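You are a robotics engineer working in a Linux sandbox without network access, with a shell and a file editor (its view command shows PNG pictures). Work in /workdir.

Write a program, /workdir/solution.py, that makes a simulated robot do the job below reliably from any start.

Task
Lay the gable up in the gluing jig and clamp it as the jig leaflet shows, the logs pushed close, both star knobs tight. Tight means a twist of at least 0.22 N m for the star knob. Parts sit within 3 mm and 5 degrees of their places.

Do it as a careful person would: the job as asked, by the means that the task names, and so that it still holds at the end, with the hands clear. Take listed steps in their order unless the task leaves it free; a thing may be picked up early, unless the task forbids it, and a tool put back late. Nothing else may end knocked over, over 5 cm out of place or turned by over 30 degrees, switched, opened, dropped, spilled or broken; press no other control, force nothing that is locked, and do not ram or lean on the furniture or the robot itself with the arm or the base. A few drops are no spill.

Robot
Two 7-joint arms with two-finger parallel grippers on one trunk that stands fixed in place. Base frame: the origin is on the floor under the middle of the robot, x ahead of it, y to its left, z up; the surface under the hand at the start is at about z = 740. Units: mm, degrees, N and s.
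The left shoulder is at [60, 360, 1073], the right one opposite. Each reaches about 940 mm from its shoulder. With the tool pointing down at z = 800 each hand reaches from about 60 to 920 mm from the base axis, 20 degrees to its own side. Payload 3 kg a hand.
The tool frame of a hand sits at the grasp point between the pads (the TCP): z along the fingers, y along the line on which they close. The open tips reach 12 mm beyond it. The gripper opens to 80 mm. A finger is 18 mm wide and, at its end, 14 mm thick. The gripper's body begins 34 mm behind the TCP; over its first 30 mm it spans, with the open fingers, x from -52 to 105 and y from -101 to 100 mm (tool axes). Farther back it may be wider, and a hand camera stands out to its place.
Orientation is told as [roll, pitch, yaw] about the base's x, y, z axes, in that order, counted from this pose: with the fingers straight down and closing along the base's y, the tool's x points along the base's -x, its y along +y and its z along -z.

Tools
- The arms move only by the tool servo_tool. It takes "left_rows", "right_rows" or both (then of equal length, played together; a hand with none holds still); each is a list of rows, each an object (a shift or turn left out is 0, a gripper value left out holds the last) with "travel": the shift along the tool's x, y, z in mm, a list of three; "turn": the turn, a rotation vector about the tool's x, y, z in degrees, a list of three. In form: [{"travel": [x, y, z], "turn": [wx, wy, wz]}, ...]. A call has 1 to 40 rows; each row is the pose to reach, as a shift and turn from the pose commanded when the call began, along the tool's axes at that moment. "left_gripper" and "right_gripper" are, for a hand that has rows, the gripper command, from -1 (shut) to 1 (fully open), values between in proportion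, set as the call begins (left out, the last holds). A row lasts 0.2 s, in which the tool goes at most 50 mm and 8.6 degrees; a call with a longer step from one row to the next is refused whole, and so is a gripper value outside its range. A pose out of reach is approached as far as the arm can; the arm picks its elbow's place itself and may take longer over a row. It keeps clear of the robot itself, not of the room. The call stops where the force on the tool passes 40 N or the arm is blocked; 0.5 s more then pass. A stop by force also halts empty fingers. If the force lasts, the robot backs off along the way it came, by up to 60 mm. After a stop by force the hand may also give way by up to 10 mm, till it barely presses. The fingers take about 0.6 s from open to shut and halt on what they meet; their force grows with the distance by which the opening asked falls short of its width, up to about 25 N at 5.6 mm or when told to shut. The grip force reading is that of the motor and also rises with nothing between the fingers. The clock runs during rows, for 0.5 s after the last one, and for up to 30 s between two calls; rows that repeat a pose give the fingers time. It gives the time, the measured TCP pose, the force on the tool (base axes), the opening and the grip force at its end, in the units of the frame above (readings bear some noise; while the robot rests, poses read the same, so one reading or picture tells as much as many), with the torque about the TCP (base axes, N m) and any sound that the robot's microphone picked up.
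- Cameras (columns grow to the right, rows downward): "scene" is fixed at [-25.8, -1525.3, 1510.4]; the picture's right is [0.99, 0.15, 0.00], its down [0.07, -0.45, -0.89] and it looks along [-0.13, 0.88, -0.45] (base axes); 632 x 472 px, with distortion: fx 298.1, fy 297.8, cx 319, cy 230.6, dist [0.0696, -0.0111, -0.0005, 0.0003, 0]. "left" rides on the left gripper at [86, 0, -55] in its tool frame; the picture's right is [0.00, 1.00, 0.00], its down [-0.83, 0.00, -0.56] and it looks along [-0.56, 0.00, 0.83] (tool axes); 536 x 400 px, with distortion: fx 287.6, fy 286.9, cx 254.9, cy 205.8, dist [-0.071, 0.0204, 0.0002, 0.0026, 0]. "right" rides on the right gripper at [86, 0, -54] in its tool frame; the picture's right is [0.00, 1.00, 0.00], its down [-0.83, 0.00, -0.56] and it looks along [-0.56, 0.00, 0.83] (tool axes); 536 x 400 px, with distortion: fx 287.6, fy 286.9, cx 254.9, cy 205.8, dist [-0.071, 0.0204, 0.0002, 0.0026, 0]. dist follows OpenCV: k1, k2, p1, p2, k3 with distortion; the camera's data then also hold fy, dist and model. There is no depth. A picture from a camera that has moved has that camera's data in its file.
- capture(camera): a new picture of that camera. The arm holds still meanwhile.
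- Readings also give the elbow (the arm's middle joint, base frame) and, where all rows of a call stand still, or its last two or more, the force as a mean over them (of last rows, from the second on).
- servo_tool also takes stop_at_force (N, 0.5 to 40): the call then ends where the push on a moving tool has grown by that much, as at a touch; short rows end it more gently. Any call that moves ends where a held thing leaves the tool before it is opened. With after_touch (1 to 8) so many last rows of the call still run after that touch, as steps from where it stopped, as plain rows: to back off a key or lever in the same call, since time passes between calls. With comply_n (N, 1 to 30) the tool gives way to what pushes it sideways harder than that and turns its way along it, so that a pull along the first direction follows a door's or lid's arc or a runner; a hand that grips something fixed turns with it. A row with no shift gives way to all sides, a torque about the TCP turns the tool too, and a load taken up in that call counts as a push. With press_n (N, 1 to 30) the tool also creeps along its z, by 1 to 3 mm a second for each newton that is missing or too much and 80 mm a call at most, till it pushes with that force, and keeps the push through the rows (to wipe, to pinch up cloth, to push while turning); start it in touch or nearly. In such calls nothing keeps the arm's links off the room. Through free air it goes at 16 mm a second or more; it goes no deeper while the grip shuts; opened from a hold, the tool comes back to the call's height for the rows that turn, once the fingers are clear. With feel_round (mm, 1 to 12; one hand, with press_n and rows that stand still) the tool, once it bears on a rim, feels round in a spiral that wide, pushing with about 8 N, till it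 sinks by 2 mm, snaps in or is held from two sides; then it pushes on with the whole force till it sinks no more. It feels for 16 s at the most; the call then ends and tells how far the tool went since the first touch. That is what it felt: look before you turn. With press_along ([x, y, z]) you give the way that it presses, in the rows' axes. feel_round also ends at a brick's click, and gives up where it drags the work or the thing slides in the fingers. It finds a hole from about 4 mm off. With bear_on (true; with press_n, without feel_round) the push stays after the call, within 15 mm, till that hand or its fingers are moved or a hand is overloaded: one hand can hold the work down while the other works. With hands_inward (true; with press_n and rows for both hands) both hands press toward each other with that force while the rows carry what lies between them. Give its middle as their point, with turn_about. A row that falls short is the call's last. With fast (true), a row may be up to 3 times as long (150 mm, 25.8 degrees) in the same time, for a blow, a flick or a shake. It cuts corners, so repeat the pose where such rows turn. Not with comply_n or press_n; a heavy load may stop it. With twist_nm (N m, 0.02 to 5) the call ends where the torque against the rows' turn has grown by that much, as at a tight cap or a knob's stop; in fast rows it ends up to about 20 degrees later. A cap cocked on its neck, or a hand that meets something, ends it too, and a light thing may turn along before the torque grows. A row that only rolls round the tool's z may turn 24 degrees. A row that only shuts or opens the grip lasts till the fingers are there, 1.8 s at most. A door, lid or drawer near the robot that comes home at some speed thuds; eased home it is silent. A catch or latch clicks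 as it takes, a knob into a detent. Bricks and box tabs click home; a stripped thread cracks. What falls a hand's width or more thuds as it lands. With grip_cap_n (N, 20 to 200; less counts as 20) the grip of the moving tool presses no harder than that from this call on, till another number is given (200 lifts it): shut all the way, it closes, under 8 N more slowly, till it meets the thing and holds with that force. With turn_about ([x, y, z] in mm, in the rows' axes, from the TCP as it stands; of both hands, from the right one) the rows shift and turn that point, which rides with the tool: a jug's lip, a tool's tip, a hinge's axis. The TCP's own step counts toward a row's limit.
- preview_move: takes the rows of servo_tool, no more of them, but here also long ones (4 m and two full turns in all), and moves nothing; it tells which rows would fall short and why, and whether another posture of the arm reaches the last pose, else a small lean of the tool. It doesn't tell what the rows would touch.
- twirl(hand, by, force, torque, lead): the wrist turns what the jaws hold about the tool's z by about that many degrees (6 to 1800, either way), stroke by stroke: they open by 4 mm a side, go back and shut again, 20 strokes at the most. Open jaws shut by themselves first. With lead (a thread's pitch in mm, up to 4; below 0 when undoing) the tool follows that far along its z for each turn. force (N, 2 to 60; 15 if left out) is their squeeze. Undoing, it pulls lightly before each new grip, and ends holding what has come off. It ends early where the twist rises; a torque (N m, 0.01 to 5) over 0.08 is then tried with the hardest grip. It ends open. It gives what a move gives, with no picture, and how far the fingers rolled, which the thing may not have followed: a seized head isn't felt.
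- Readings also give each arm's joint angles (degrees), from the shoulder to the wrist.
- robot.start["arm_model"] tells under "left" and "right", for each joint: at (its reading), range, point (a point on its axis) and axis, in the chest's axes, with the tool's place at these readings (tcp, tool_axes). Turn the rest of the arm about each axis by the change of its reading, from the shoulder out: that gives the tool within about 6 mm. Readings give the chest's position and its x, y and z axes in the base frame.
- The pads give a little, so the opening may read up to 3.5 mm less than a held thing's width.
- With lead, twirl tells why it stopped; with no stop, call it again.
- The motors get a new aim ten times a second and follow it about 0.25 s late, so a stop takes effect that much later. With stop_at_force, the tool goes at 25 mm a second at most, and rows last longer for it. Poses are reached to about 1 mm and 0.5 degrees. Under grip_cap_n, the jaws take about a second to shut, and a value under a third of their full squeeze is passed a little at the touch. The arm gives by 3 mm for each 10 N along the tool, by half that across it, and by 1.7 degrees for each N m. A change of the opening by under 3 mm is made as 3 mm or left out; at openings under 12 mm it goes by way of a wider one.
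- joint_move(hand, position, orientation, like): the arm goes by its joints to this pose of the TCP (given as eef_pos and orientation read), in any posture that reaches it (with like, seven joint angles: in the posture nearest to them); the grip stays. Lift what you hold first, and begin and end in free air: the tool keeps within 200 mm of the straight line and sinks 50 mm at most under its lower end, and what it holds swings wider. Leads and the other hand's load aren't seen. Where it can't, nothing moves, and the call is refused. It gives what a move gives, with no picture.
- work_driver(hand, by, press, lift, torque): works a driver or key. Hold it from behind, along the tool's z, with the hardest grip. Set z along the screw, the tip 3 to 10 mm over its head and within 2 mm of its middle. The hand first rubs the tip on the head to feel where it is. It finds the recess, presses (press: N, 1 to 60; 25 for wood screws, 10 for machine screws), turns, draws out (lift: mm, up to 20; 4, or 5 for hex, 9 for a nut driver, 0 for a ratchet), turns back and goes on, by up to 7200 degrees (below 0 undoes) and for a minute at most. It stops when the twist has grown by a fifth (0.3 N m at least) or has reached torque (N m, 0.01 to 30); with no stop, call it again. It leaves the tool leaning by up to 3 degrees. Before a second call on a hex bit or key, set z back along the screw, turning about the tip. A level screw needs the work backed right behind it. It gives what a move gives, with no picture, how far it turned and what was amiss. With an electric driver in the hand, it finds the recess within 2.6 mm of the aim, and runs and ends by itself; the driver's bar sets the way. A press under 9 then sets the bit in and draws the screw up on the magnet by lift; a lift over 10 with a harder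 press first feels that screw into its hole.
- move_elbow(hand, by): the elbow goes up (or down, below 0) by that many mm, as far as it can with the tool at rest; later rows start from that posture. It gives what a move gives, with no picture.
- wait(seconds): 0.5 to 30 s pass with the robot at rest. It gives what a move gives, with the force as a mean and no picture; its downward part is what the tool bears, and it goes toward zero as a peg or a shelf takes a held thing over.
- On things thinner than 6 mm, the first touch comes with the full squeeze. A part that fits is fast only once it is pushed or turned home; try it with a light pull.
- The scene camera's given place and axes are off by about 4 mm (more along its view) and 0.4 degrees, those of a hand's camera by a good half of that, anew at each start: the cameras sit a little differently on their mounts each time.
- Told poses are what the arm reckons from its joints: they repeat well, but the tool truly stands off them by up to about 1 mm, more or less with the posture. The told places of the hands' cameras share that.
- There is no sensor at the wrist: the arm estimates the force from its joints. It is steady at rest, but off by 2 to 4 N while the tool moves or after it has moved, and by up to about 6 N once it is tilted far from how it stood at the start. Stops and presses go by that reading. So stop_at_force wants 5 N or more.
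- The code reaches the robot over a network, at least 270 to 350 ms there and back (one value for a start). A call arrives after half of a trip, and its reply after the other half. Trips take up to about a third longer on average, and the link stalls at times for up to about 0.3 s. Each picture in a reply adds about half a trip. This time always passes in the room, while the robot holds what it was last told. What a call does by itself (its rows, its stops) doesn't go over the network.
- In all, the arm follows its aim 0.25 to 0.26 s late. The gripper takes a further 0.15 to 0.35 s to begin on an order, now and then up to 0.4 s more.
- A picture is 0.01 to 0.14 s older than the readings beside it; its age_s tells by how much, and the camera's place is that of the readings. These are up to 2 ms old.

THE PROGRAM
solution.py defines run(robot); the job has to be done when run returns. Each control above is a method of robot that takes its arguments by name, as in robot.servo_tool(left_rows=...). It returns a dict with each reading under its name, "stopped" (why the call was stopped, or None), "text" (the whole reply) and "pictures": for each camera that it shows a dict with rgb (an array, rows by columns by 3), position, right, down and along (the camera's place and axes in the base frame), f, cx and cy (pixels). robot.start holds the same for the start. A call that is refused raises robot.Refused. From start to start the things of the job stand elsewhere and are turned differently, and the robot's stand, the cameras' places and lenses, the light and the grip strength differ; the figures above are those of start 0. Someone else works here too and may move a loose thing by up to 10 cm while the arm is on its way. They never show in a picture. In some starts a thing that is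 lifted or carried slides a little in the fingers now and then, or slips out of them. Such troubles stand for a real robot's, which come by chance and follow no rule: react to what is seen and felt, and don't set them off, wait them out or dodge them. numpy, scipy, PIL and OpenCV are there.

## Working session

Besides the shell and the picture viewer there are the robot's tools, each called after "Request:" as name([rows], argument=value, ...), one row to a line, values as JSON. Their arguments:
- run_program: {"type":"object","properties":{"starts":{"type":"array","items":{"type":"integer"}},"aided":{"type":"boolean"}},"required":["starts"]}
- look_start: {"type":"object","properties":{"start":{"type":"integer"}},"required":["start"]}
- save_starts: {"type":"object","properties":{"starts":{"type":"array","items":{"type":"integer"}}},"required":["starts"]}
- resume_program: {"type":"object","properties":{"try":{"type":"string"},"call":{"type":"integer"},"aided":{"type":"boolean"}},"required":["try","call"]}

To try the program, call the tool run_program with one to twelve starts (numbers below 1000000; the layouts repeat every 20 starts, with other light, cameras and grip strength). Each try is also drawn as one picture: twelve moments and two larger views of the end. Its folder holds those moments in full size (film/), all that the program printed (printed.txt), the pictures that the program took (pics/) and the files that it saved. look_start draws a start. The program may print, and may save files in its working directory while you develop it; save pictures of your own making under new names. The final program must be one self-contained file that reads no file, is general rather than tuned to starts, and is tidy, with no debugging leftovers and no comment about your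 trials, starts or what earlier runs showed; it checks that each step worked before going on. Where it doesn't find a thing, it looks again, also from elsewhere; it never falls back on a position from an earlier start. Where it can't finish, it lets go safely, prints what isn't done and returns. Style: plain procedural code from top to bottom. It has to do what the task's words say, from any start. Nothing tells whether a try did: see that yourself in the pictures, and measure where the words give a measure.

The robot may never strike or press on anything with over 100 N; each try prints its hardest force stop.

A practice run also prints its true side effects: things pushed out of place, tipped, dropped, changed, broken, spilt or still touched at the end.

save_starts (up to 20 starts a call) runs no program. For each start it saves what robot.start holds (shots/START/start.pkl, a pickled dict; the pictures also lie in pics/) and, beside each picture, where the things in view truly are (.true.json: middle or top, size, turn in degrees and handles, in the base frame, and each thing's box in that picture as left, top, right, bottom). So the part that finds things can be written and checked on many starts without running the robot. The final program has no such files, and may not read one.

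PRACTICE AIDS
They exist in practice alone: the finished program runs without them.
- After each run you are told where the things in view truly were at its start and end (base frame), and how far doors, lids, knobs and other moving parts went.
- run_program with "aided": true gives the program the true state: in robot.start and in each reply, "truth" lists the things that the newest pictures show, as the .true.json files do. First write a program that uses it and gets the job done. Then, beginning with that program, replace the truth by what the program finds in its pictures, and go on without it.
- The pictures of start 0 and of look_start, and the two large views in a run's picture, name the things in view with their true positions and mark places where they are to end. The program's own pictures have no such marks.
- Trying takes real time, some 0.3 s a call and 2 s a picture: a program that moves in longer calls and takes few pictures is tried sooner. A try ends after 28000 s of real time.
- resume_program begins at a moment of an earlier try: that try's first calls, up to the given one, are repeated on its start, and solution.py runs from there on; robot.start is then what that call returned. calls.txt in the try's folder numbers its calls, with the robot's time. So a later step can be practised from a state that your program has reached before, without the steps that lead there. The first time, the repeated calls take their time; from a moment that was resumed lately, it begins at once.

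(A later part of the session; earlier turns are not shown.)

View /workdir/pics/scenes.png

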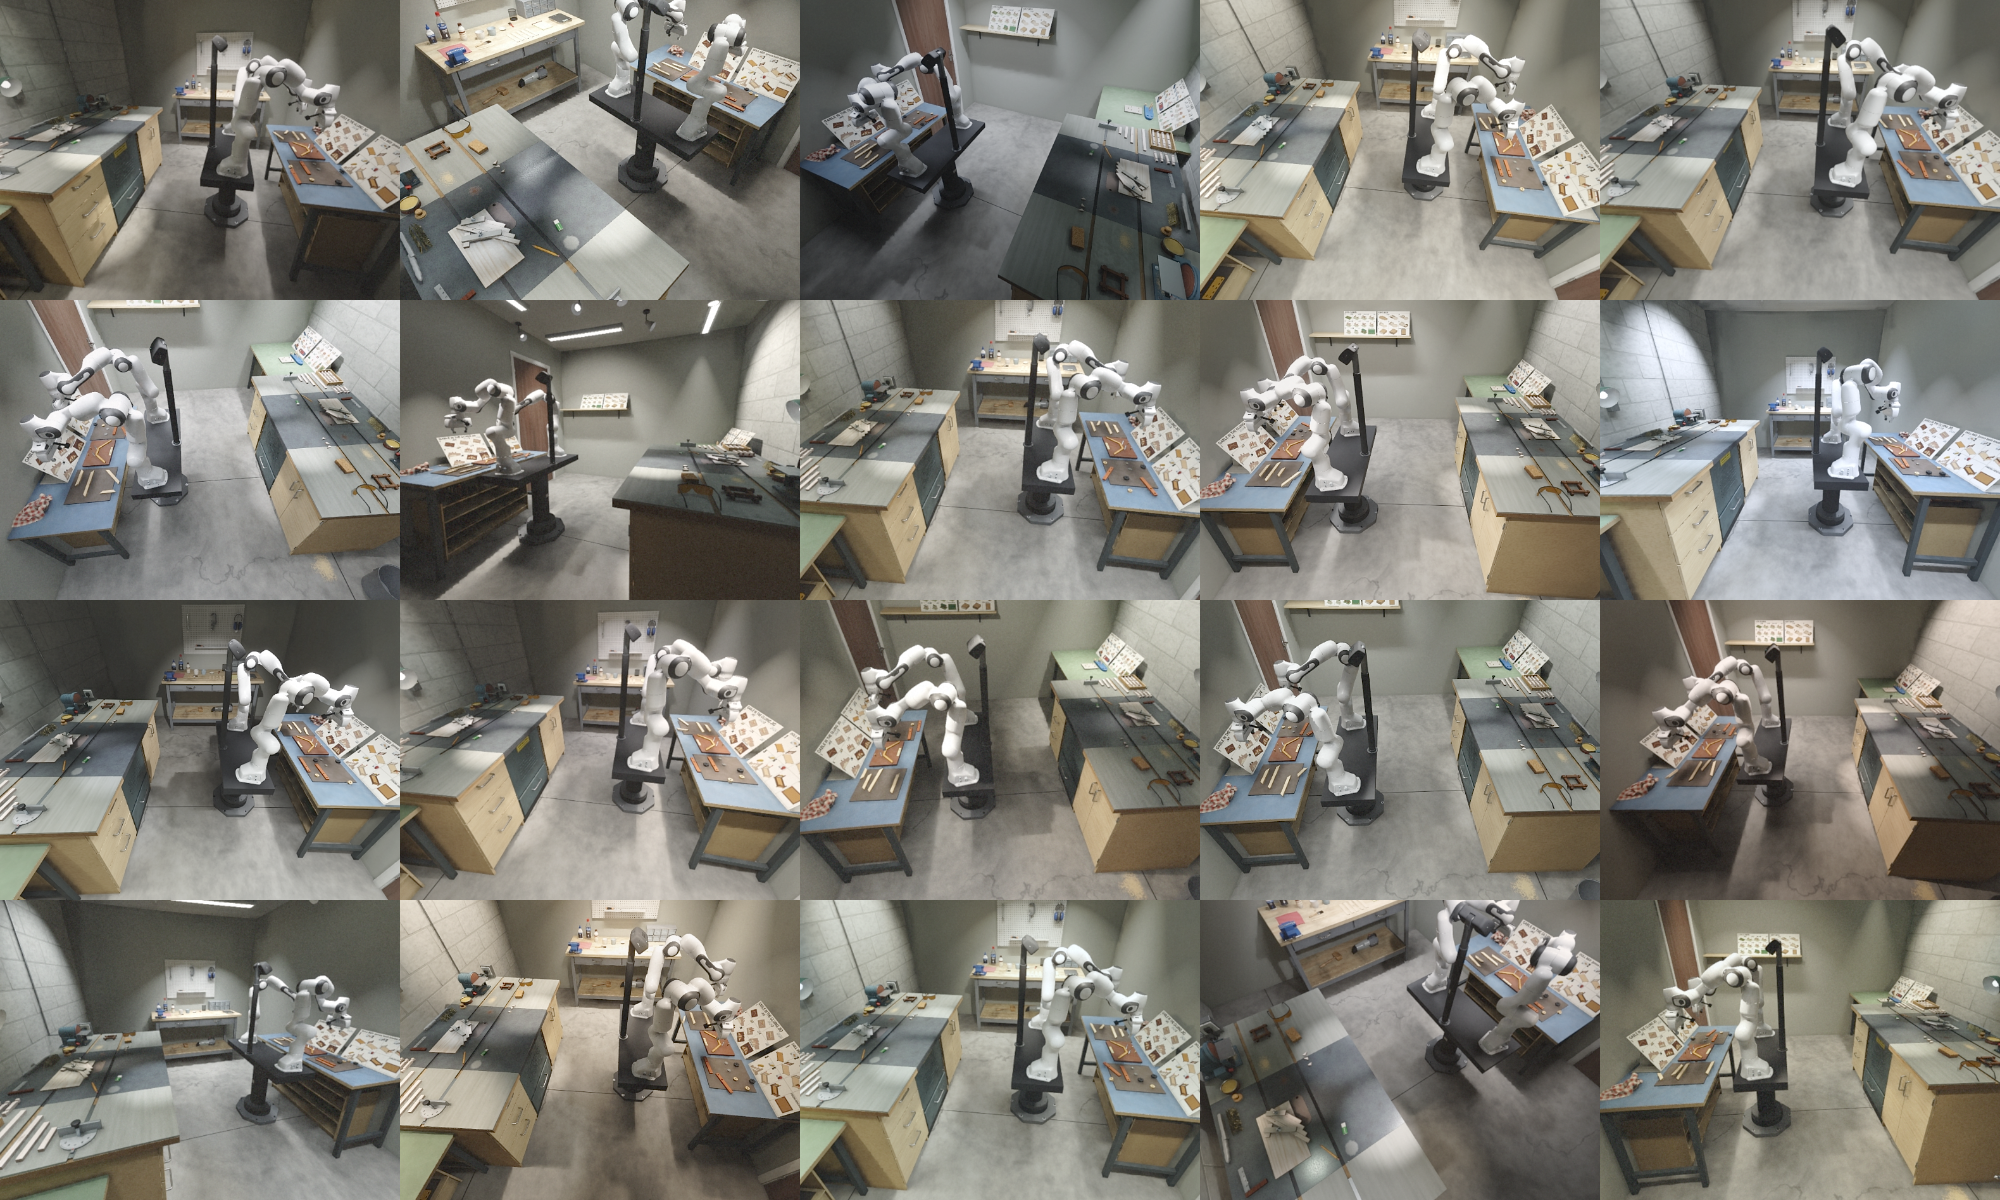

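```bash
cd /workdir && cat runs/009_start104/trace.txt | grep -v "fit jig" | cut -c1-215
```

```text
   4 #3 jig [621.9, 119.8, 761.0, 0.0, 0.0, -0.6]
  21 #11 cal right [621.0, 119.6, 759.9, -0.0, -0.0, -0.3] [-1.2, -2.3, -0.6, -0.2, -0.0, -0.2]
  43 #20 cal left [619.6, 119.3, 759.6, 0.0, -0.0, -0.2] [-1.3, -0.8, 0.6, -0.2, -0.1, -0.2]
  60 #28   loose board [599.3, 424.3, 747.7, -0.0, -0.1, -0.2] 0.77
  60 #28   loose eaves log [624.7, 420.3, 754.9, 0.3, -0.0, -90.2] 0.72
  60 #28   loose lower log [432.8, 363.7, 751.2, -11.3, 2.1, 99.6] 0.58
  60 #28   loose upper log [689.6, 412.3, 755.4, 0.3, -0.0, -90.2] 0.62
  60 #28   loose peak log [530.7, 473.7, 755.0, -0.0, 0.1, 85.3] 0.48
  73 #30      fit peak log 1 0.77 moved [-0.1, -0.1, -0.3]
  73 #30 grasp peak log left [530.6, 473.5, 763.0, -0.1, 0.1, 85.3] open 33.5 cost 1.31 
  81 #34 TOOK peak log [0.1, 0.0, 7.9, 180.0, -0.1, 180.0] w 19.1
  88 #36      fit peak log 1 0.62 moved [0.2, -2.2, -0.8]
  88 #36 held [-2.1, 0.2, 8.8, 180.0, 1.1, -179.6] world [596.1, 117.9, 836.7, -0.0, -1.3, -90.3] [([596.0, 120.0, 839.0], -90.0, 0)]
  88 #36   jig [619.5, 118.8, 759.6, 0.0, -0.0, -0.3] [([620.0, 120.0, 771.0], -90.0, 0)]
 112 #47   jig [619.7, 119.4, 759.6, 0.0, -0.0, -0.2] [([620.0, 120.0, 771.0], -90.0, 0)]
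 112 #47      fit peak log 1 0.65 moved [-0.5, -0.1, -0.0]
 112 #47 CHECK peak log [-0.5, -0.1, -0.0] -0.31 0.65
 117 #49      fit upper log 1 0.72 moved [0.2, -0.3, -0.5]
 117 #49 grasp upper log left [689.7, 412.1, 763.1, 0.5, -0.1, -90.3] open 33.5 cost 1.25 
 126 #53 TOOK upper log [0.2, 0.0, 7.9, 180.0, -0.1, 180.0] w 19.1
 129 #55      fit upper log 1 0.68 moved [0.3, -0.2, -0.4]
 129 #55 held [-0.0, 0.3, 8.3, 179.9, 0.2, -179.9] world [576.3, 119.2, 836.2, -0.2, -0.2, -90.4] [([577.0, 120.0, 838.0], -90.0, 1)]
 129 #55   jig [619.7, 119.2, 759.6, -0.0, -0.0, -0.2] [([620.0, 120.0, 771.0], -90.0, 0)]
 152 #66   jig [619.7, 119.3, 759.6, 0.0, -0.0, -0.2] [([620.0, 120.0, 771.0], -90.0, 0)]
 152 #66      fit upper log 1 0.59 moved [-0.4, 0.3, -0.0]
 152 #66 CHECK upper log [-0.5, 0.3, -0.0] 0.1 0.59
 159 #70 closer lower log [433.1, 363.5, 751.7, -13.7, 2.6, 99.6] 0.79 [([433.0, 364.0, 752.0], 100.0, 14)]
 159 #70 grasp lower log left [432.9, 353.7, 759.9, -13.7, 2.6, 99.6] open 33.5 cost 1.66 
 166 #72      fit lower log 1 0.94 moved [0.8, 0.4, -1.1]
 166 #72 grasp lower log left [433.1, 353.8, 759.8, -13.5, 2.7, 99.5] open 33.5 cost 1.65 
 175 #76 TOOK lower log [-9.4, 0.0, 8.4, -180.0, 0.0, -180.0] w 18.9
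 182 #78      fit lower log 1 0.49 moved [0.1, -1.0, -0.9]
 182 #78 held [-10.4, 0.1, 9.3, 180.0, 0.3, -179.9] world [556.9, 118.7, 835.0, 0.1, -0.2, -90.2] [([557.0, 120.0, 837.0], -90.0, 0)]
 182 #78   jig [619.7, 119.2, 759.7, -0.0, -0.0, -0.2] [([620.0, 120.0, 771.0], -90.0, 0)]
 206 #89   jig [620.3, 119.4, 759.5, -0.0, -0.0, -0.2] [([620.0, 120.0, 771.0], -90.0, 0)]
 206 #89      fit lower log 1 0.63 moved [-1.1, 0.2, 0.0]
 206 #89 CHECK lower log [-1.1, 0.2, 0.0] 0.03 0.63
 212 #91      fit eaves log 1 0.93 moved [0.1, -0.4, -0.2]
 212 #91 grasp eaves log left [624.8, 450.2, 762.7, 0.5, -0.2, -90.2] open 33.5 cost 1.34 
 220 #95 TOOK eaves log [-29.9, 0.0, 8.1, -180.0, 0.2, -180.0] w 19.1
 223 #97      fit eaves log 1 0.58 moved [0.2, 0.1, -0.8]
 223 #97 held [-29.8, 0.2, 8.9, 180.0, 0.0, -179.7] world [538.0, 119.4, 836.7, -0.1, 0.2, -90.7] [([538.0, 120.0, 839.0], -90.0, 1)]
 223 #97   jig [620.0, 119.0, 759.5, 0.0, -0.0, -0.3] [([620.0, 120.0, 771.0], -90.0, 0)]
 247 #108   jig [619.7, 119.6, 759.7, 0.0, -0.0, -0.1] [([620.0, 120.0, 771.0], -90.0, 0)]
 247 #108      fit eaves log 1 0.5 moved [0.3, 0.8, -0.0]
 247 #108 CHECK eaves log [0.3, 0.8, -0.0] 0.33 0.5
 264 #117   loose board [599.3, 424.3, 747.7, -0.0, -0.1, -0.2] 0.77
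 264 #117   loose board [614.4, -188.1, 747.6, 0.0, -0.0, 0.0] 0.68
 264 #117   loose bar [453.6, -239.3, 752.3, 4.4, -3.5, -71.3] 0.62
 264 #117   loose bar [569.6, -248.3, 754.6, -2.1, 0.3, -96.5] 0.49
 264 #117   loose washer [634.4, -167.2, 757.3, 0.0, 0.0, 0.5] 0.77
 264 #117   loose washer [634.6, -97.2, 757.3, 0.0, -0.0, 0.9] 0.76
 264 #117   loose spacer [640.3, -261.2, 755.5, 0.0, -0.0, 2.1] 0.71
 264 #117   loose spacer [701.1, -314.4, 755.8, -0.0, -0.0, 1.5] 0.65
 264 #117   loose knob [712.3, -113.8, 758.7, -0.0, -0.0, 23.3] 0.61
 264 #117   loose knob [754.4, -180.8, 758.5, 0.0, -0.0, 22.8] 0.52
 280 #119      fit spacer 1 0.82 moved [0.2, -0.2, 0.5]
 280 #119 grasp spacer right [638.7, -261.4, 763.8, 0.0, -12.0, 2.4] open 40.1 cost 3.53 
 289 #123 TOOK spacer [-0.5, 0.0, 7.8, -179.9, -12.0, 179.8] w 24.8
 293 #125      fit spacer 1 0.77 moved [-0.6, -1.3, 1.3]
 293 #125 held [0.6, -0.5, 6.2, -179.9, -12.4, 179.8] world [695.2, 153.5, 837.6, -0.1, 0.5, 44.7] [([696.0, 155.0, 837.0], 122.0, 0), ([702.0, -313.0, 756.0], -154.0, 0)]
 293 #125   jig [620.6, 120.2, 760.0, 0.0, -0.0, -0.3] [([620.0, 120.0, 771.0], -90.0, 0)]
 296 #127    stop servo_tool [696.6, 155.0, 799.0] F [0.6, -0.3, 1.6] w 24.8 stopped in row 6 (right hand): the force on the tool changed by as much as was asked; the commanded pose now l []
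 298 #128    stop servo_tool [694.7, 153.2, 775.5] F [0.1, 0.0, 1.3] w 24.8 stopped in row 3 (right hand): it sank and bears again, or is held from two sides; the commanded pose is now t []
 304 #130      fit spacer 1 0.33 moved [-0.5, -0.4, -0.4]
 304 #130      fit spacer 18 0.33 moved [-6.4, -6.2, -1.9]
 304 #130 held [1.3, -0.4, 6.5, -179.9, -13.3, 179.8] world [695.3, 153.0, 768.9, 0.0, 0.7, 44.6] [([696.0, 155.0, 769.0], 121.0, 1), ([702.0, -313.0, 756.0], -154.0, 0)]
 304 #130 thread True [694.9, 153.2, 775.5, 0.0, -12.6, 44.4] [696.1, 154.6, 773.2, -0.1, -12.4, 44.4]
 311 #134   jig [620.9, 119.3, 759.8, 0.0, -0.0, -0.3] [([620.0, 120.0, 771.0], -90.0, 0)]
 311 #134      fit spacer 1 0.75 moved [0.5, 0.2, 0.0]
 311 #134 CHECK spacer [0.5, 0.3, 0.0] 0.0 0.75
 316 #136      fit spacer 1 0.85 moved [0.5, 0.2, 0.4]
 316 #136 grasp spacer right [701.1, -314.3, 764.6, -0.0, -0.0, 1.2] open 40.1 cost 1.15 
 325 #140 TOOK spacer [0.3, 0.0, 8.8, -180.0, 0.1, -179.8] w 25.3
 329 #142      fit spacer 1 0.72 moved [-0.8, -0.2, 0.9]
 329 #142 held [1.0, 0.2, 7.9, 180.0, -0.3, -179.8] world [696.6, 83.1, 836.2, -0.3, 0.3, 29.5] [([696.0, 155.0, 768.0], 121.0, 0), ([698.0, 85.0, 836.0], -126.0, 0)]
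 329 #142   jig [620.5, 120.0, 760.0, 0.0, -0.0, -0.4] [([620.0, 120.0, 771.0], -90.0, 0)]
 331 #144    stop servo_tool [698.8, 85.4, 800.4] F [-0.3, 0.0, 1.6] w 25.1 stopped in row 7 (right hand): the force on the tool changed by as much as was asked; the commanded pose now l []
 334 #145    stop servo_tool [696.1, 84.8, 790.4] F [0.3, 0.5, 1.7] w 24.6 stopped in row 3 (right hand): it sank and bears again, or is held from two sides; the commanded pose is now t []
 342 #146    stop servo_tool [696.1, 84.8, 790.2] F [-0.9, -0.3, 1.7] w 24.6 stopped in row 4 (right hand): the force on the tool changed by as much as was asked; the commanded pose now l []
 344 #147    stop servo_tool [695.9, 84.8, 776.4] F [0.1, 0.2, 0.4] w 24.6 stopped in row 3 (right hand): it sank and bears again, or is held from two sides; the commanded pose is now t []
 349 #148      fit spacer 1 0.36 moved [-0.9, -0.9, 0.9]
 349 #148      fit spacer 18 0.36 moved [-8.7, -5.4, 1.2]
 349 #148 held [2.2, -0.1, 6.9, 180.0, -2.4, -179.8] world [694.1, 83.6, 769.4, -0.0, 1.3, 30.0] [([696.0, 155.0, 768.0], 121.0, 0), ([696.0, 85.0, 768.0], -134.0, 0)]
 349 #148 thread True [695.9, 84.8, 776.4, 0.0, -1.1, 30.2] [697.5, 84.8, 774.9, 0.0, -0.3, 29.9]
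 356 #152   jig [621.0, 119.7, 759.9, 0.0, -0.0, -0.2] [([620.0, 120.0, 771.0], -90.0, 0)]
 356 #152      fit spacer 1 0.73 moved [0.1, -0.1, 0.0]
 356 #152 CHECK spacer [0.1, -0.1, 0.0] -0.0 0.73
 370 #157 closer bar [453.6, -238.8, 752.4, 12.9, -3.8, -71.3] 0.62 [([454.0, -238.0, 753.0], -71.0, 11), ([571.0, -247.0, 755.0], -96.0, 0)]
 370 #157 grasp bar left [466.8, -283.3, 763.3, 12.9, -3.8, -71.3] open 35.5 cost 2.05 
 375 #159      fit bar 1 0.9 moved [0.4, -0.0, 0.7]
 375 #159 grasp bar left [467.3, -283.4, 763.1, 12.2, -3.8, -71.1] open 35.5 cost 2.03 
 384 #163 TOOK bar [46.8, 0.0, 7.6, -180.0, -0.1, -180.0] w 21.4
 388 #165      fit bar 1 0.58 moved [-1.0, -0.3, 0.5]
 388 #165 held [47.8, -0.3, 7.0, 180.0, 0.0, 179.9] world [629.1, 153.9, 838.7, 0.1, -0.2, -0.2] [([630.0, 155.0, 839.0], 0.0, 2), ([571.0, -247.0, 755.0], -96.0, 0)]
 388 #165   jig [619.7, 119.6, 759.6, 0.0, -0.0, -0.2] [([620.0, 120.0, 771.0], -90.0, 0)]
 391 #167    stop servo_tool [675.8, 154.0, 812.6] F [0.3, 0.6, 0.5] w 21.4 stopped in row 9 (left hand): the force on the tool changed by as much as was asked; the commanded pose now li []
 414 #170      fit bar 1 0.42 moved [-0.2, -0.0, 0.8]
 414 #170 held [48.1, -0.3, 6.3, 180.0, 0.0, 180.0] world [622.6, 154.9, 781.0, 0.3, -0.1, 0.0] [([624.0, 156.0, 782.0], 0.0, 0), ([571.0, -247.0, 755.0], -96.0, 0)]
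 414 #170 thread False [670.7, 155.2, 787.4, 0.3, -0.1, -0.0] [675.8, 154.6, 786.7, 0.0, -0.0, -0.3]
 418 #173      fit bar 1 0.62 moved [0.3, 0.1, -0.6]
 418 #173 held [47.7, -0.2, 6.9, 180.0, -0.1, 179.9] world [628.1, 155.1, 837.8, 0.2, -0.2, -0.0] [([629.0, 156.0, 839.0], 0.0, 1), ([571.0, -247.0, 755.0], -96.0, 0)]
 418 #173   jig [615.5, 119.3, 759.6, 0.0, -0.0, 0.4] [([616.0, 120.0, 771.0], -89.0, 0)]
 421 #175    stop servo_tool [670.8, 155.0, 812.8] F [0.1, 0.3, 0.9] w 21.4 stopped in row 8 (left hand): the force on the tool changed by as much as was asked; the commanded pose now li []
 423 #176    stop servo_tool [669.7, 155.3, 787.6] F [-0.6, 0.8, 1.3] w 21.4 stopped in row 3 (left hand): it sank and bears again, or is held from two sides; the commanded pose is now th []
 429 #178      fit bar 1 0.47 moved [-0.0, -0.1, 0.5]
 429 #178 held [47.7, -0.4, 6.4, 180.0, -0.2, 179.9] world [622.1, 154.6, 781.1, -0.1, 0.0, 0.5] [([623.0, 155.0, 782.0], 1.0, 1), ([571.0, -247.0, 755.0], -96.0, 0)]
 429 #178 thread True [669.8, 155.3, 787.7, -0.1, -0.2, 0.4] [671.1, 154.8, 786.5, 0.0, -0.1, 0.3]
 434 #182   jig [616.3, 119.1, 759.5, 0.0, -0.0, 0.4] [([616.0, 120.0, 771.0], -89.0, 0)]
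 434 #182      fit bar 1 0.44 moved [-0.2, 0.5, -0.0]
 434 #182 CHECK bar [-0.2, 0.5, -0.0] 0.05 0.44
 445 #187 closer bar [570.5, -247.6, 753.9, -0.1, -0.2, -96.7] 0.75 [([623.0, 155.0, 781.0], 1.0, 0), ([571.0, -247.0, 755.0], -96.0, 0)]
 445 #187 grasp bar right [565.0, -294.3, 762.0, 0.1, 0.2, 83.3] open 35.5 cost 1.76 
 451 #189      fit bar 1 0.85 moved [0.5, -0.7, 0.2]
 451 #189 grasp bar right [565.5, -294.3, 761.2, 0.1, 0.2, 83.3] open 35.5 cost 1.76 
 460 #193 TOOK bar [-46.9, 0.0, 8.5, 180.0, 0.2, 0.0] w 21.4
 465 #195      fit bar 1 0.48 moved [1.8, -0.3, 1.0]
 465 #195 held [-45.1, 0.3, 7.5, -180.0, 0.2, 0.1] world [626.2, 84.2, 837.7, 0.2, -0.4, 0.2] [([623.0, 155.0, 781.0], 1.0, 0), ([625.0, 85.0, 838.0], 1.0, 0)]
 465 #195   jig [616.5, 119.7, 759.9, 0.0, -0.0, 0.2] [([616.0, 120.0, 771.0], -89.0, 0)]
 473 #198      fit bar 1 0.35 moved [0.3, 0.3, 0.1]
 473 #198      fit bar 18 0.35 moved [5.6, 0.3, -17.0]
 473 #198 held [-44.9, -0.0, 7.7, 180.0, 0.5, 0.0] world [625.6, 85.4, 780.7, -0.2, -0.3, 0.2] [([623.0, 155.0, 781.0], 1.0, 0), ([624.0, 86.0, 782.0], 1.0, 0)]
 473 #198 thread True [670.6, 85.6, 788.2, 0.2, -0.2, 180.2] [670.0, 85.3, 787.2, 0.0, -0.2, 180.3]
 484 #202   jig [616.8, 119.4, 759.8, 0.0, -0.0, 0.3] [([616.0, 120.0, 771.0], -89.0, 0)]
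 484 #202      fit bar 1 0.55 moved [-0.0, -0.0, -0.1]
 484 #202 CHECK bar [-0.0, -0.0, -0.1] -0.13 0.55
 495 #205      fit washer 1 0.85 moved [-1.0, -0.0, 0.3]
 495 #205 grasp washer left [634.4, -97.3, 765.2, 0.0, 0.0, -43.9] open 38.2 cost 1.2 
 504 #209 TOOK washer [-0.4, 0.0, 7.5, 179.9, 0.1, 134.8] w 22.8
 507 #211      fit washer 1 0.74 moved [0.7, -0.5, -0.6]
 507 #211 held [-1.3, -0.3, 8.1, 179.7, 0.3, 134.8] world [651.2, 154.1, 836.5, -0.4, -0.2, 30.6] [([650.0, 155.0, 838.0], -60.0, 0)]
 507 #211   jig [615.4, 119.1, 759.6, 0.0, -0.0, 0.4] [([616.0, 120.0, 771.0], -89.0, 0)]
 509 #213    stop servo_tool [648.7, 154.7, 799.7] F [0.8, 0.0, 0.9] w 22.8 stopped in row 14 (left hand): the force on the tool changed by as much as was asked; the commanded pose now l []
 513 #214      fit washer 1 0.52 moved [-1.0, 0.4, 1.0]
 513 #214      fit washer 18 0.52 moved [-9.6, 2.7, 0.6]
 513 #214 held [-0.2, -0.2, 7.1, 179.3, 0.6, 134.8] world [648.8, 154.5, 792.6, -0.4, -0.2, 30.5] [([649.0, 155.0, 794.0], -60.0, 0)]
 513 #214 thread True [648.7, 154.7, 799.7, -0.1, 0.5, -14.7] [648.2, 155.0, 798.6, 0.0, 0.4, -14.8]
 520 #218   jig [615.0, 119.3, 759.7, 0.0, -0.0, 0.4] [([616.0, 120.0, 771.0], -89.0, 0)]
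 520 #218      fit washer 1 0.56 moved [0.4, 0.3, 0.0]
 520 #218 CHECK washer [0.4, 0.3, -0.0] 0.0 0.56
 529 #221      fit washer 1 0.86 moved [0.4, -0.2, 0.2]
 529 #221 grasp washer right [634.5, -167.4, 765.8, 0.0, -0.0, 15.6] open 38.2 cost 1.15 
 538 #225 TOOK washer [-0.4, 0.0, 7.7, -180.0, 0.0, -164.7] w 22.8
 541 #227      fit washer 1 0.73 moved [0.5, 0.0, 0.1]
 541 #227 held [-0.8, -0.2, 7.6, -180.0, 0.0, -164.7] world [649.6, 84.7, 837.0, 0.0, -0.0, 15.1] [([649.0, 155.0, 789.0], -60.0, 0), ([649.0, 85.0, 838.0], -75.0, 0)]
 541 #227   jig [616.7, 119.3, 760.0, 0.0, -0.0, 0.0] [([616.0, 120.0, 771.0], -89.0, 0)]
 547 #230      fit washer 1 0.6 moved [0.1, 0.3, 0.0]
 547 #230 held [-1.0, -0.1, 7.6, -179.9, 0.5, -164.7] world [651.6, 84.2, 792.5, 0.2, -0.5, 15.1] [([649.0, 155.0, 789.0], -60.0, 0), ([651.0, 85.0, 793.0], -75.0, 0)]
 547 #230 thread True [650.6, 83.7, 800.1, 0.1, -0.1, 30.4] [650.1, 84.1, 799.1, -0.0, -0.0, 30.3]
 553 #234   jig [617.1, 119.4, 759.9, 0.0, -0.0, 0.3] [([616.0, 120.0, 771.0], -89.0, 0)]
 553 #234      fit washer 1 0.65 moved [0.5, -1.2, -0.0]
 553 #234 CHECK washer [0.4, -1.2, -0.0] -0.0 0.65
 558 #236      fit knob 1 0.49 moved [0.2, 0.6, 0.0]
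 558 #236 grasp knob right [712.4, -113.5, 770.9, -0.0, -0.1, 23.5] open 47.8 cost 1.94 
 567 #240 TOOK knob [0.2, 0.0, 12.3, -180.0, 0.1, -179.8] w 35.6
 571 #242      fit knob 1 0.45 moved [-0.1, -0.3, 0.2]
 571 #242 held [0.4, -0.1, 12.0, 180.0, -1.0, -179.4] world [650.7, 153.8, 832.0, -0.3, 0.9, 45.1] [([754.0, -179.0, 759.0], -97.0, 0), ([651.0, 155.0, 833.0], 166.0, 0)]
 571 #242   jig [616.0, 119.3, 759.8, 0.0, -0.0, 0.2] [([616.0, 120.0, 771.0], -89.0, 0)]
 574 #244    stop servo_tool [650.0, 154.8, 819.9] F [-0.2, -0.4, 1.8] w 35.6 stopped in row 8 (right hand): the force on the tool changed by as much as was asked; the commanded pose now l []
 577 #245      fit knob 1 0.36 moved [0.2, 0.2, -0.3]
 577 #245 held [0.2, -0.1, 12.3, 180.0, -1.7, -179.2] world [650.1, 154.7, 807.6, -0.2, 0.7, 44.9] [([754.0, -179.0, 759.0], -97.0, 0), ([650.0, 155.0, 808.0], 165.0, 0)]
 577 #245 thread True [650.0, 154.8, 819.9, -0.2, -1.0, 45.7] [650.2, 154.6, 811.4, 0.0, -1.1, 45.8]
 577 #246    stop twirl [650.3, 154.7, 817.1] F [0.0, 1.0, 0.9] w 54.7  ['fingers rolled: 1010.0']
 642 #247    stop twirl [650.5, 155.8, 814.9] F [0.7, 0.9, 0.3] w 54.7  ['fingers rolled: 900.0']
 706 #248    stop twirl [650.1, 155.3, 815.3] F [0.2, -0.7, -0.3] w 54.7 the twist at the wrist rose to the torque asked for ['fingers rolled: 260.0']
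 748 #251   jig [615.7, 119.3, 760.1, 0.0, -0.0, 0.2] [([616.0, 120.0, 771.0], -89.0, 0)]
 748 #251      fit knob 2 0.53 moved [0.5, 0.2, 0.0]
 748 #251 CHECK knob [0.5, 0.2, 0.0] 0.0 0.53
 752 #253      fit knob 1 0.57 moved [0.6, 0.5, 0.0]
 752 #253 grasp knob right [754.5, -180.6, 771.1, 0.0, -0.0, 7.5] open 47.8 cost 1.09 
 761 #257 TOOK knob [0.5, 0.0, 12.1, 179.9, 0.2, 165.1] w 34.7
 765 #259      fit knob 1 0.42 moved [0.8, 0.1, -0.2]
 765 #259 held [-0.2, -0.3, 12.3, -179.9, -0.1, 164.7] world [650.2, 85.0, 833.0, 0.4, 0.0, 45.8] [([649.0, 86.0, 834.0], -74.0, 1), ([650.0, 156.0, 801.0], 137.0, 0)]
 765 #259   jig [616.8, 119.4, 759.9, 0.0, -0.0, 0.0] [([616.0, 120.0, 771.0], -89.0, 0)]
 770 #262      fit knob 1 0.39 moved [-0.4, -0.2, -0.1]
 770 #262 held [0.2, -0.3, 12.4, -179.8, -0.7, 164.9] world [650.5, 84.2, 807.4, 0.1, 0.4, 44.5] [([650.0, 85.0, 808.0], -75.0, 0), ([649.0, 155.0, 801.0], 137.0, 0)]
 770 #262 thread True [650.5, 84.6, 819.8, -0.1, -0.3, 29.4] [650.6, 84.5, 811.8, -0.0, -0.2, 29.7]
 770 #263    stop twirl [650.7, 84.5, 817.9] F [-1.3, 0.2, -0.4] w 53.8  ['fingers rolled: 1010.0']
 838 #264    stop twirl [650.8, 85.6, 816.0] F [-0.4, 0.8, 0.8] w 53.8  ['fingers rolled: 890.0']
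 902 #265    stop twirl [650.6, 84.3, 816.0] F [-0.2, 0.2, 0.2] w 53.8 the twist at the wrist rose to the torque asked for ['fingers rolled: 261.0']
 944 #268   jig [617.4, 119.2, 759.9, 0.0, -0.0, 0.2] [([616.0, 120.0, 771.0], -90.0, 0)]
 944 #268      fit knob 2 0.52 moved [-0.3, -0.5, -0.0]
 944 #268 CHECK knob [-0.3, -0.5, -0.0] 0.0 0.52
 949 #269 END cpu 33.21
```

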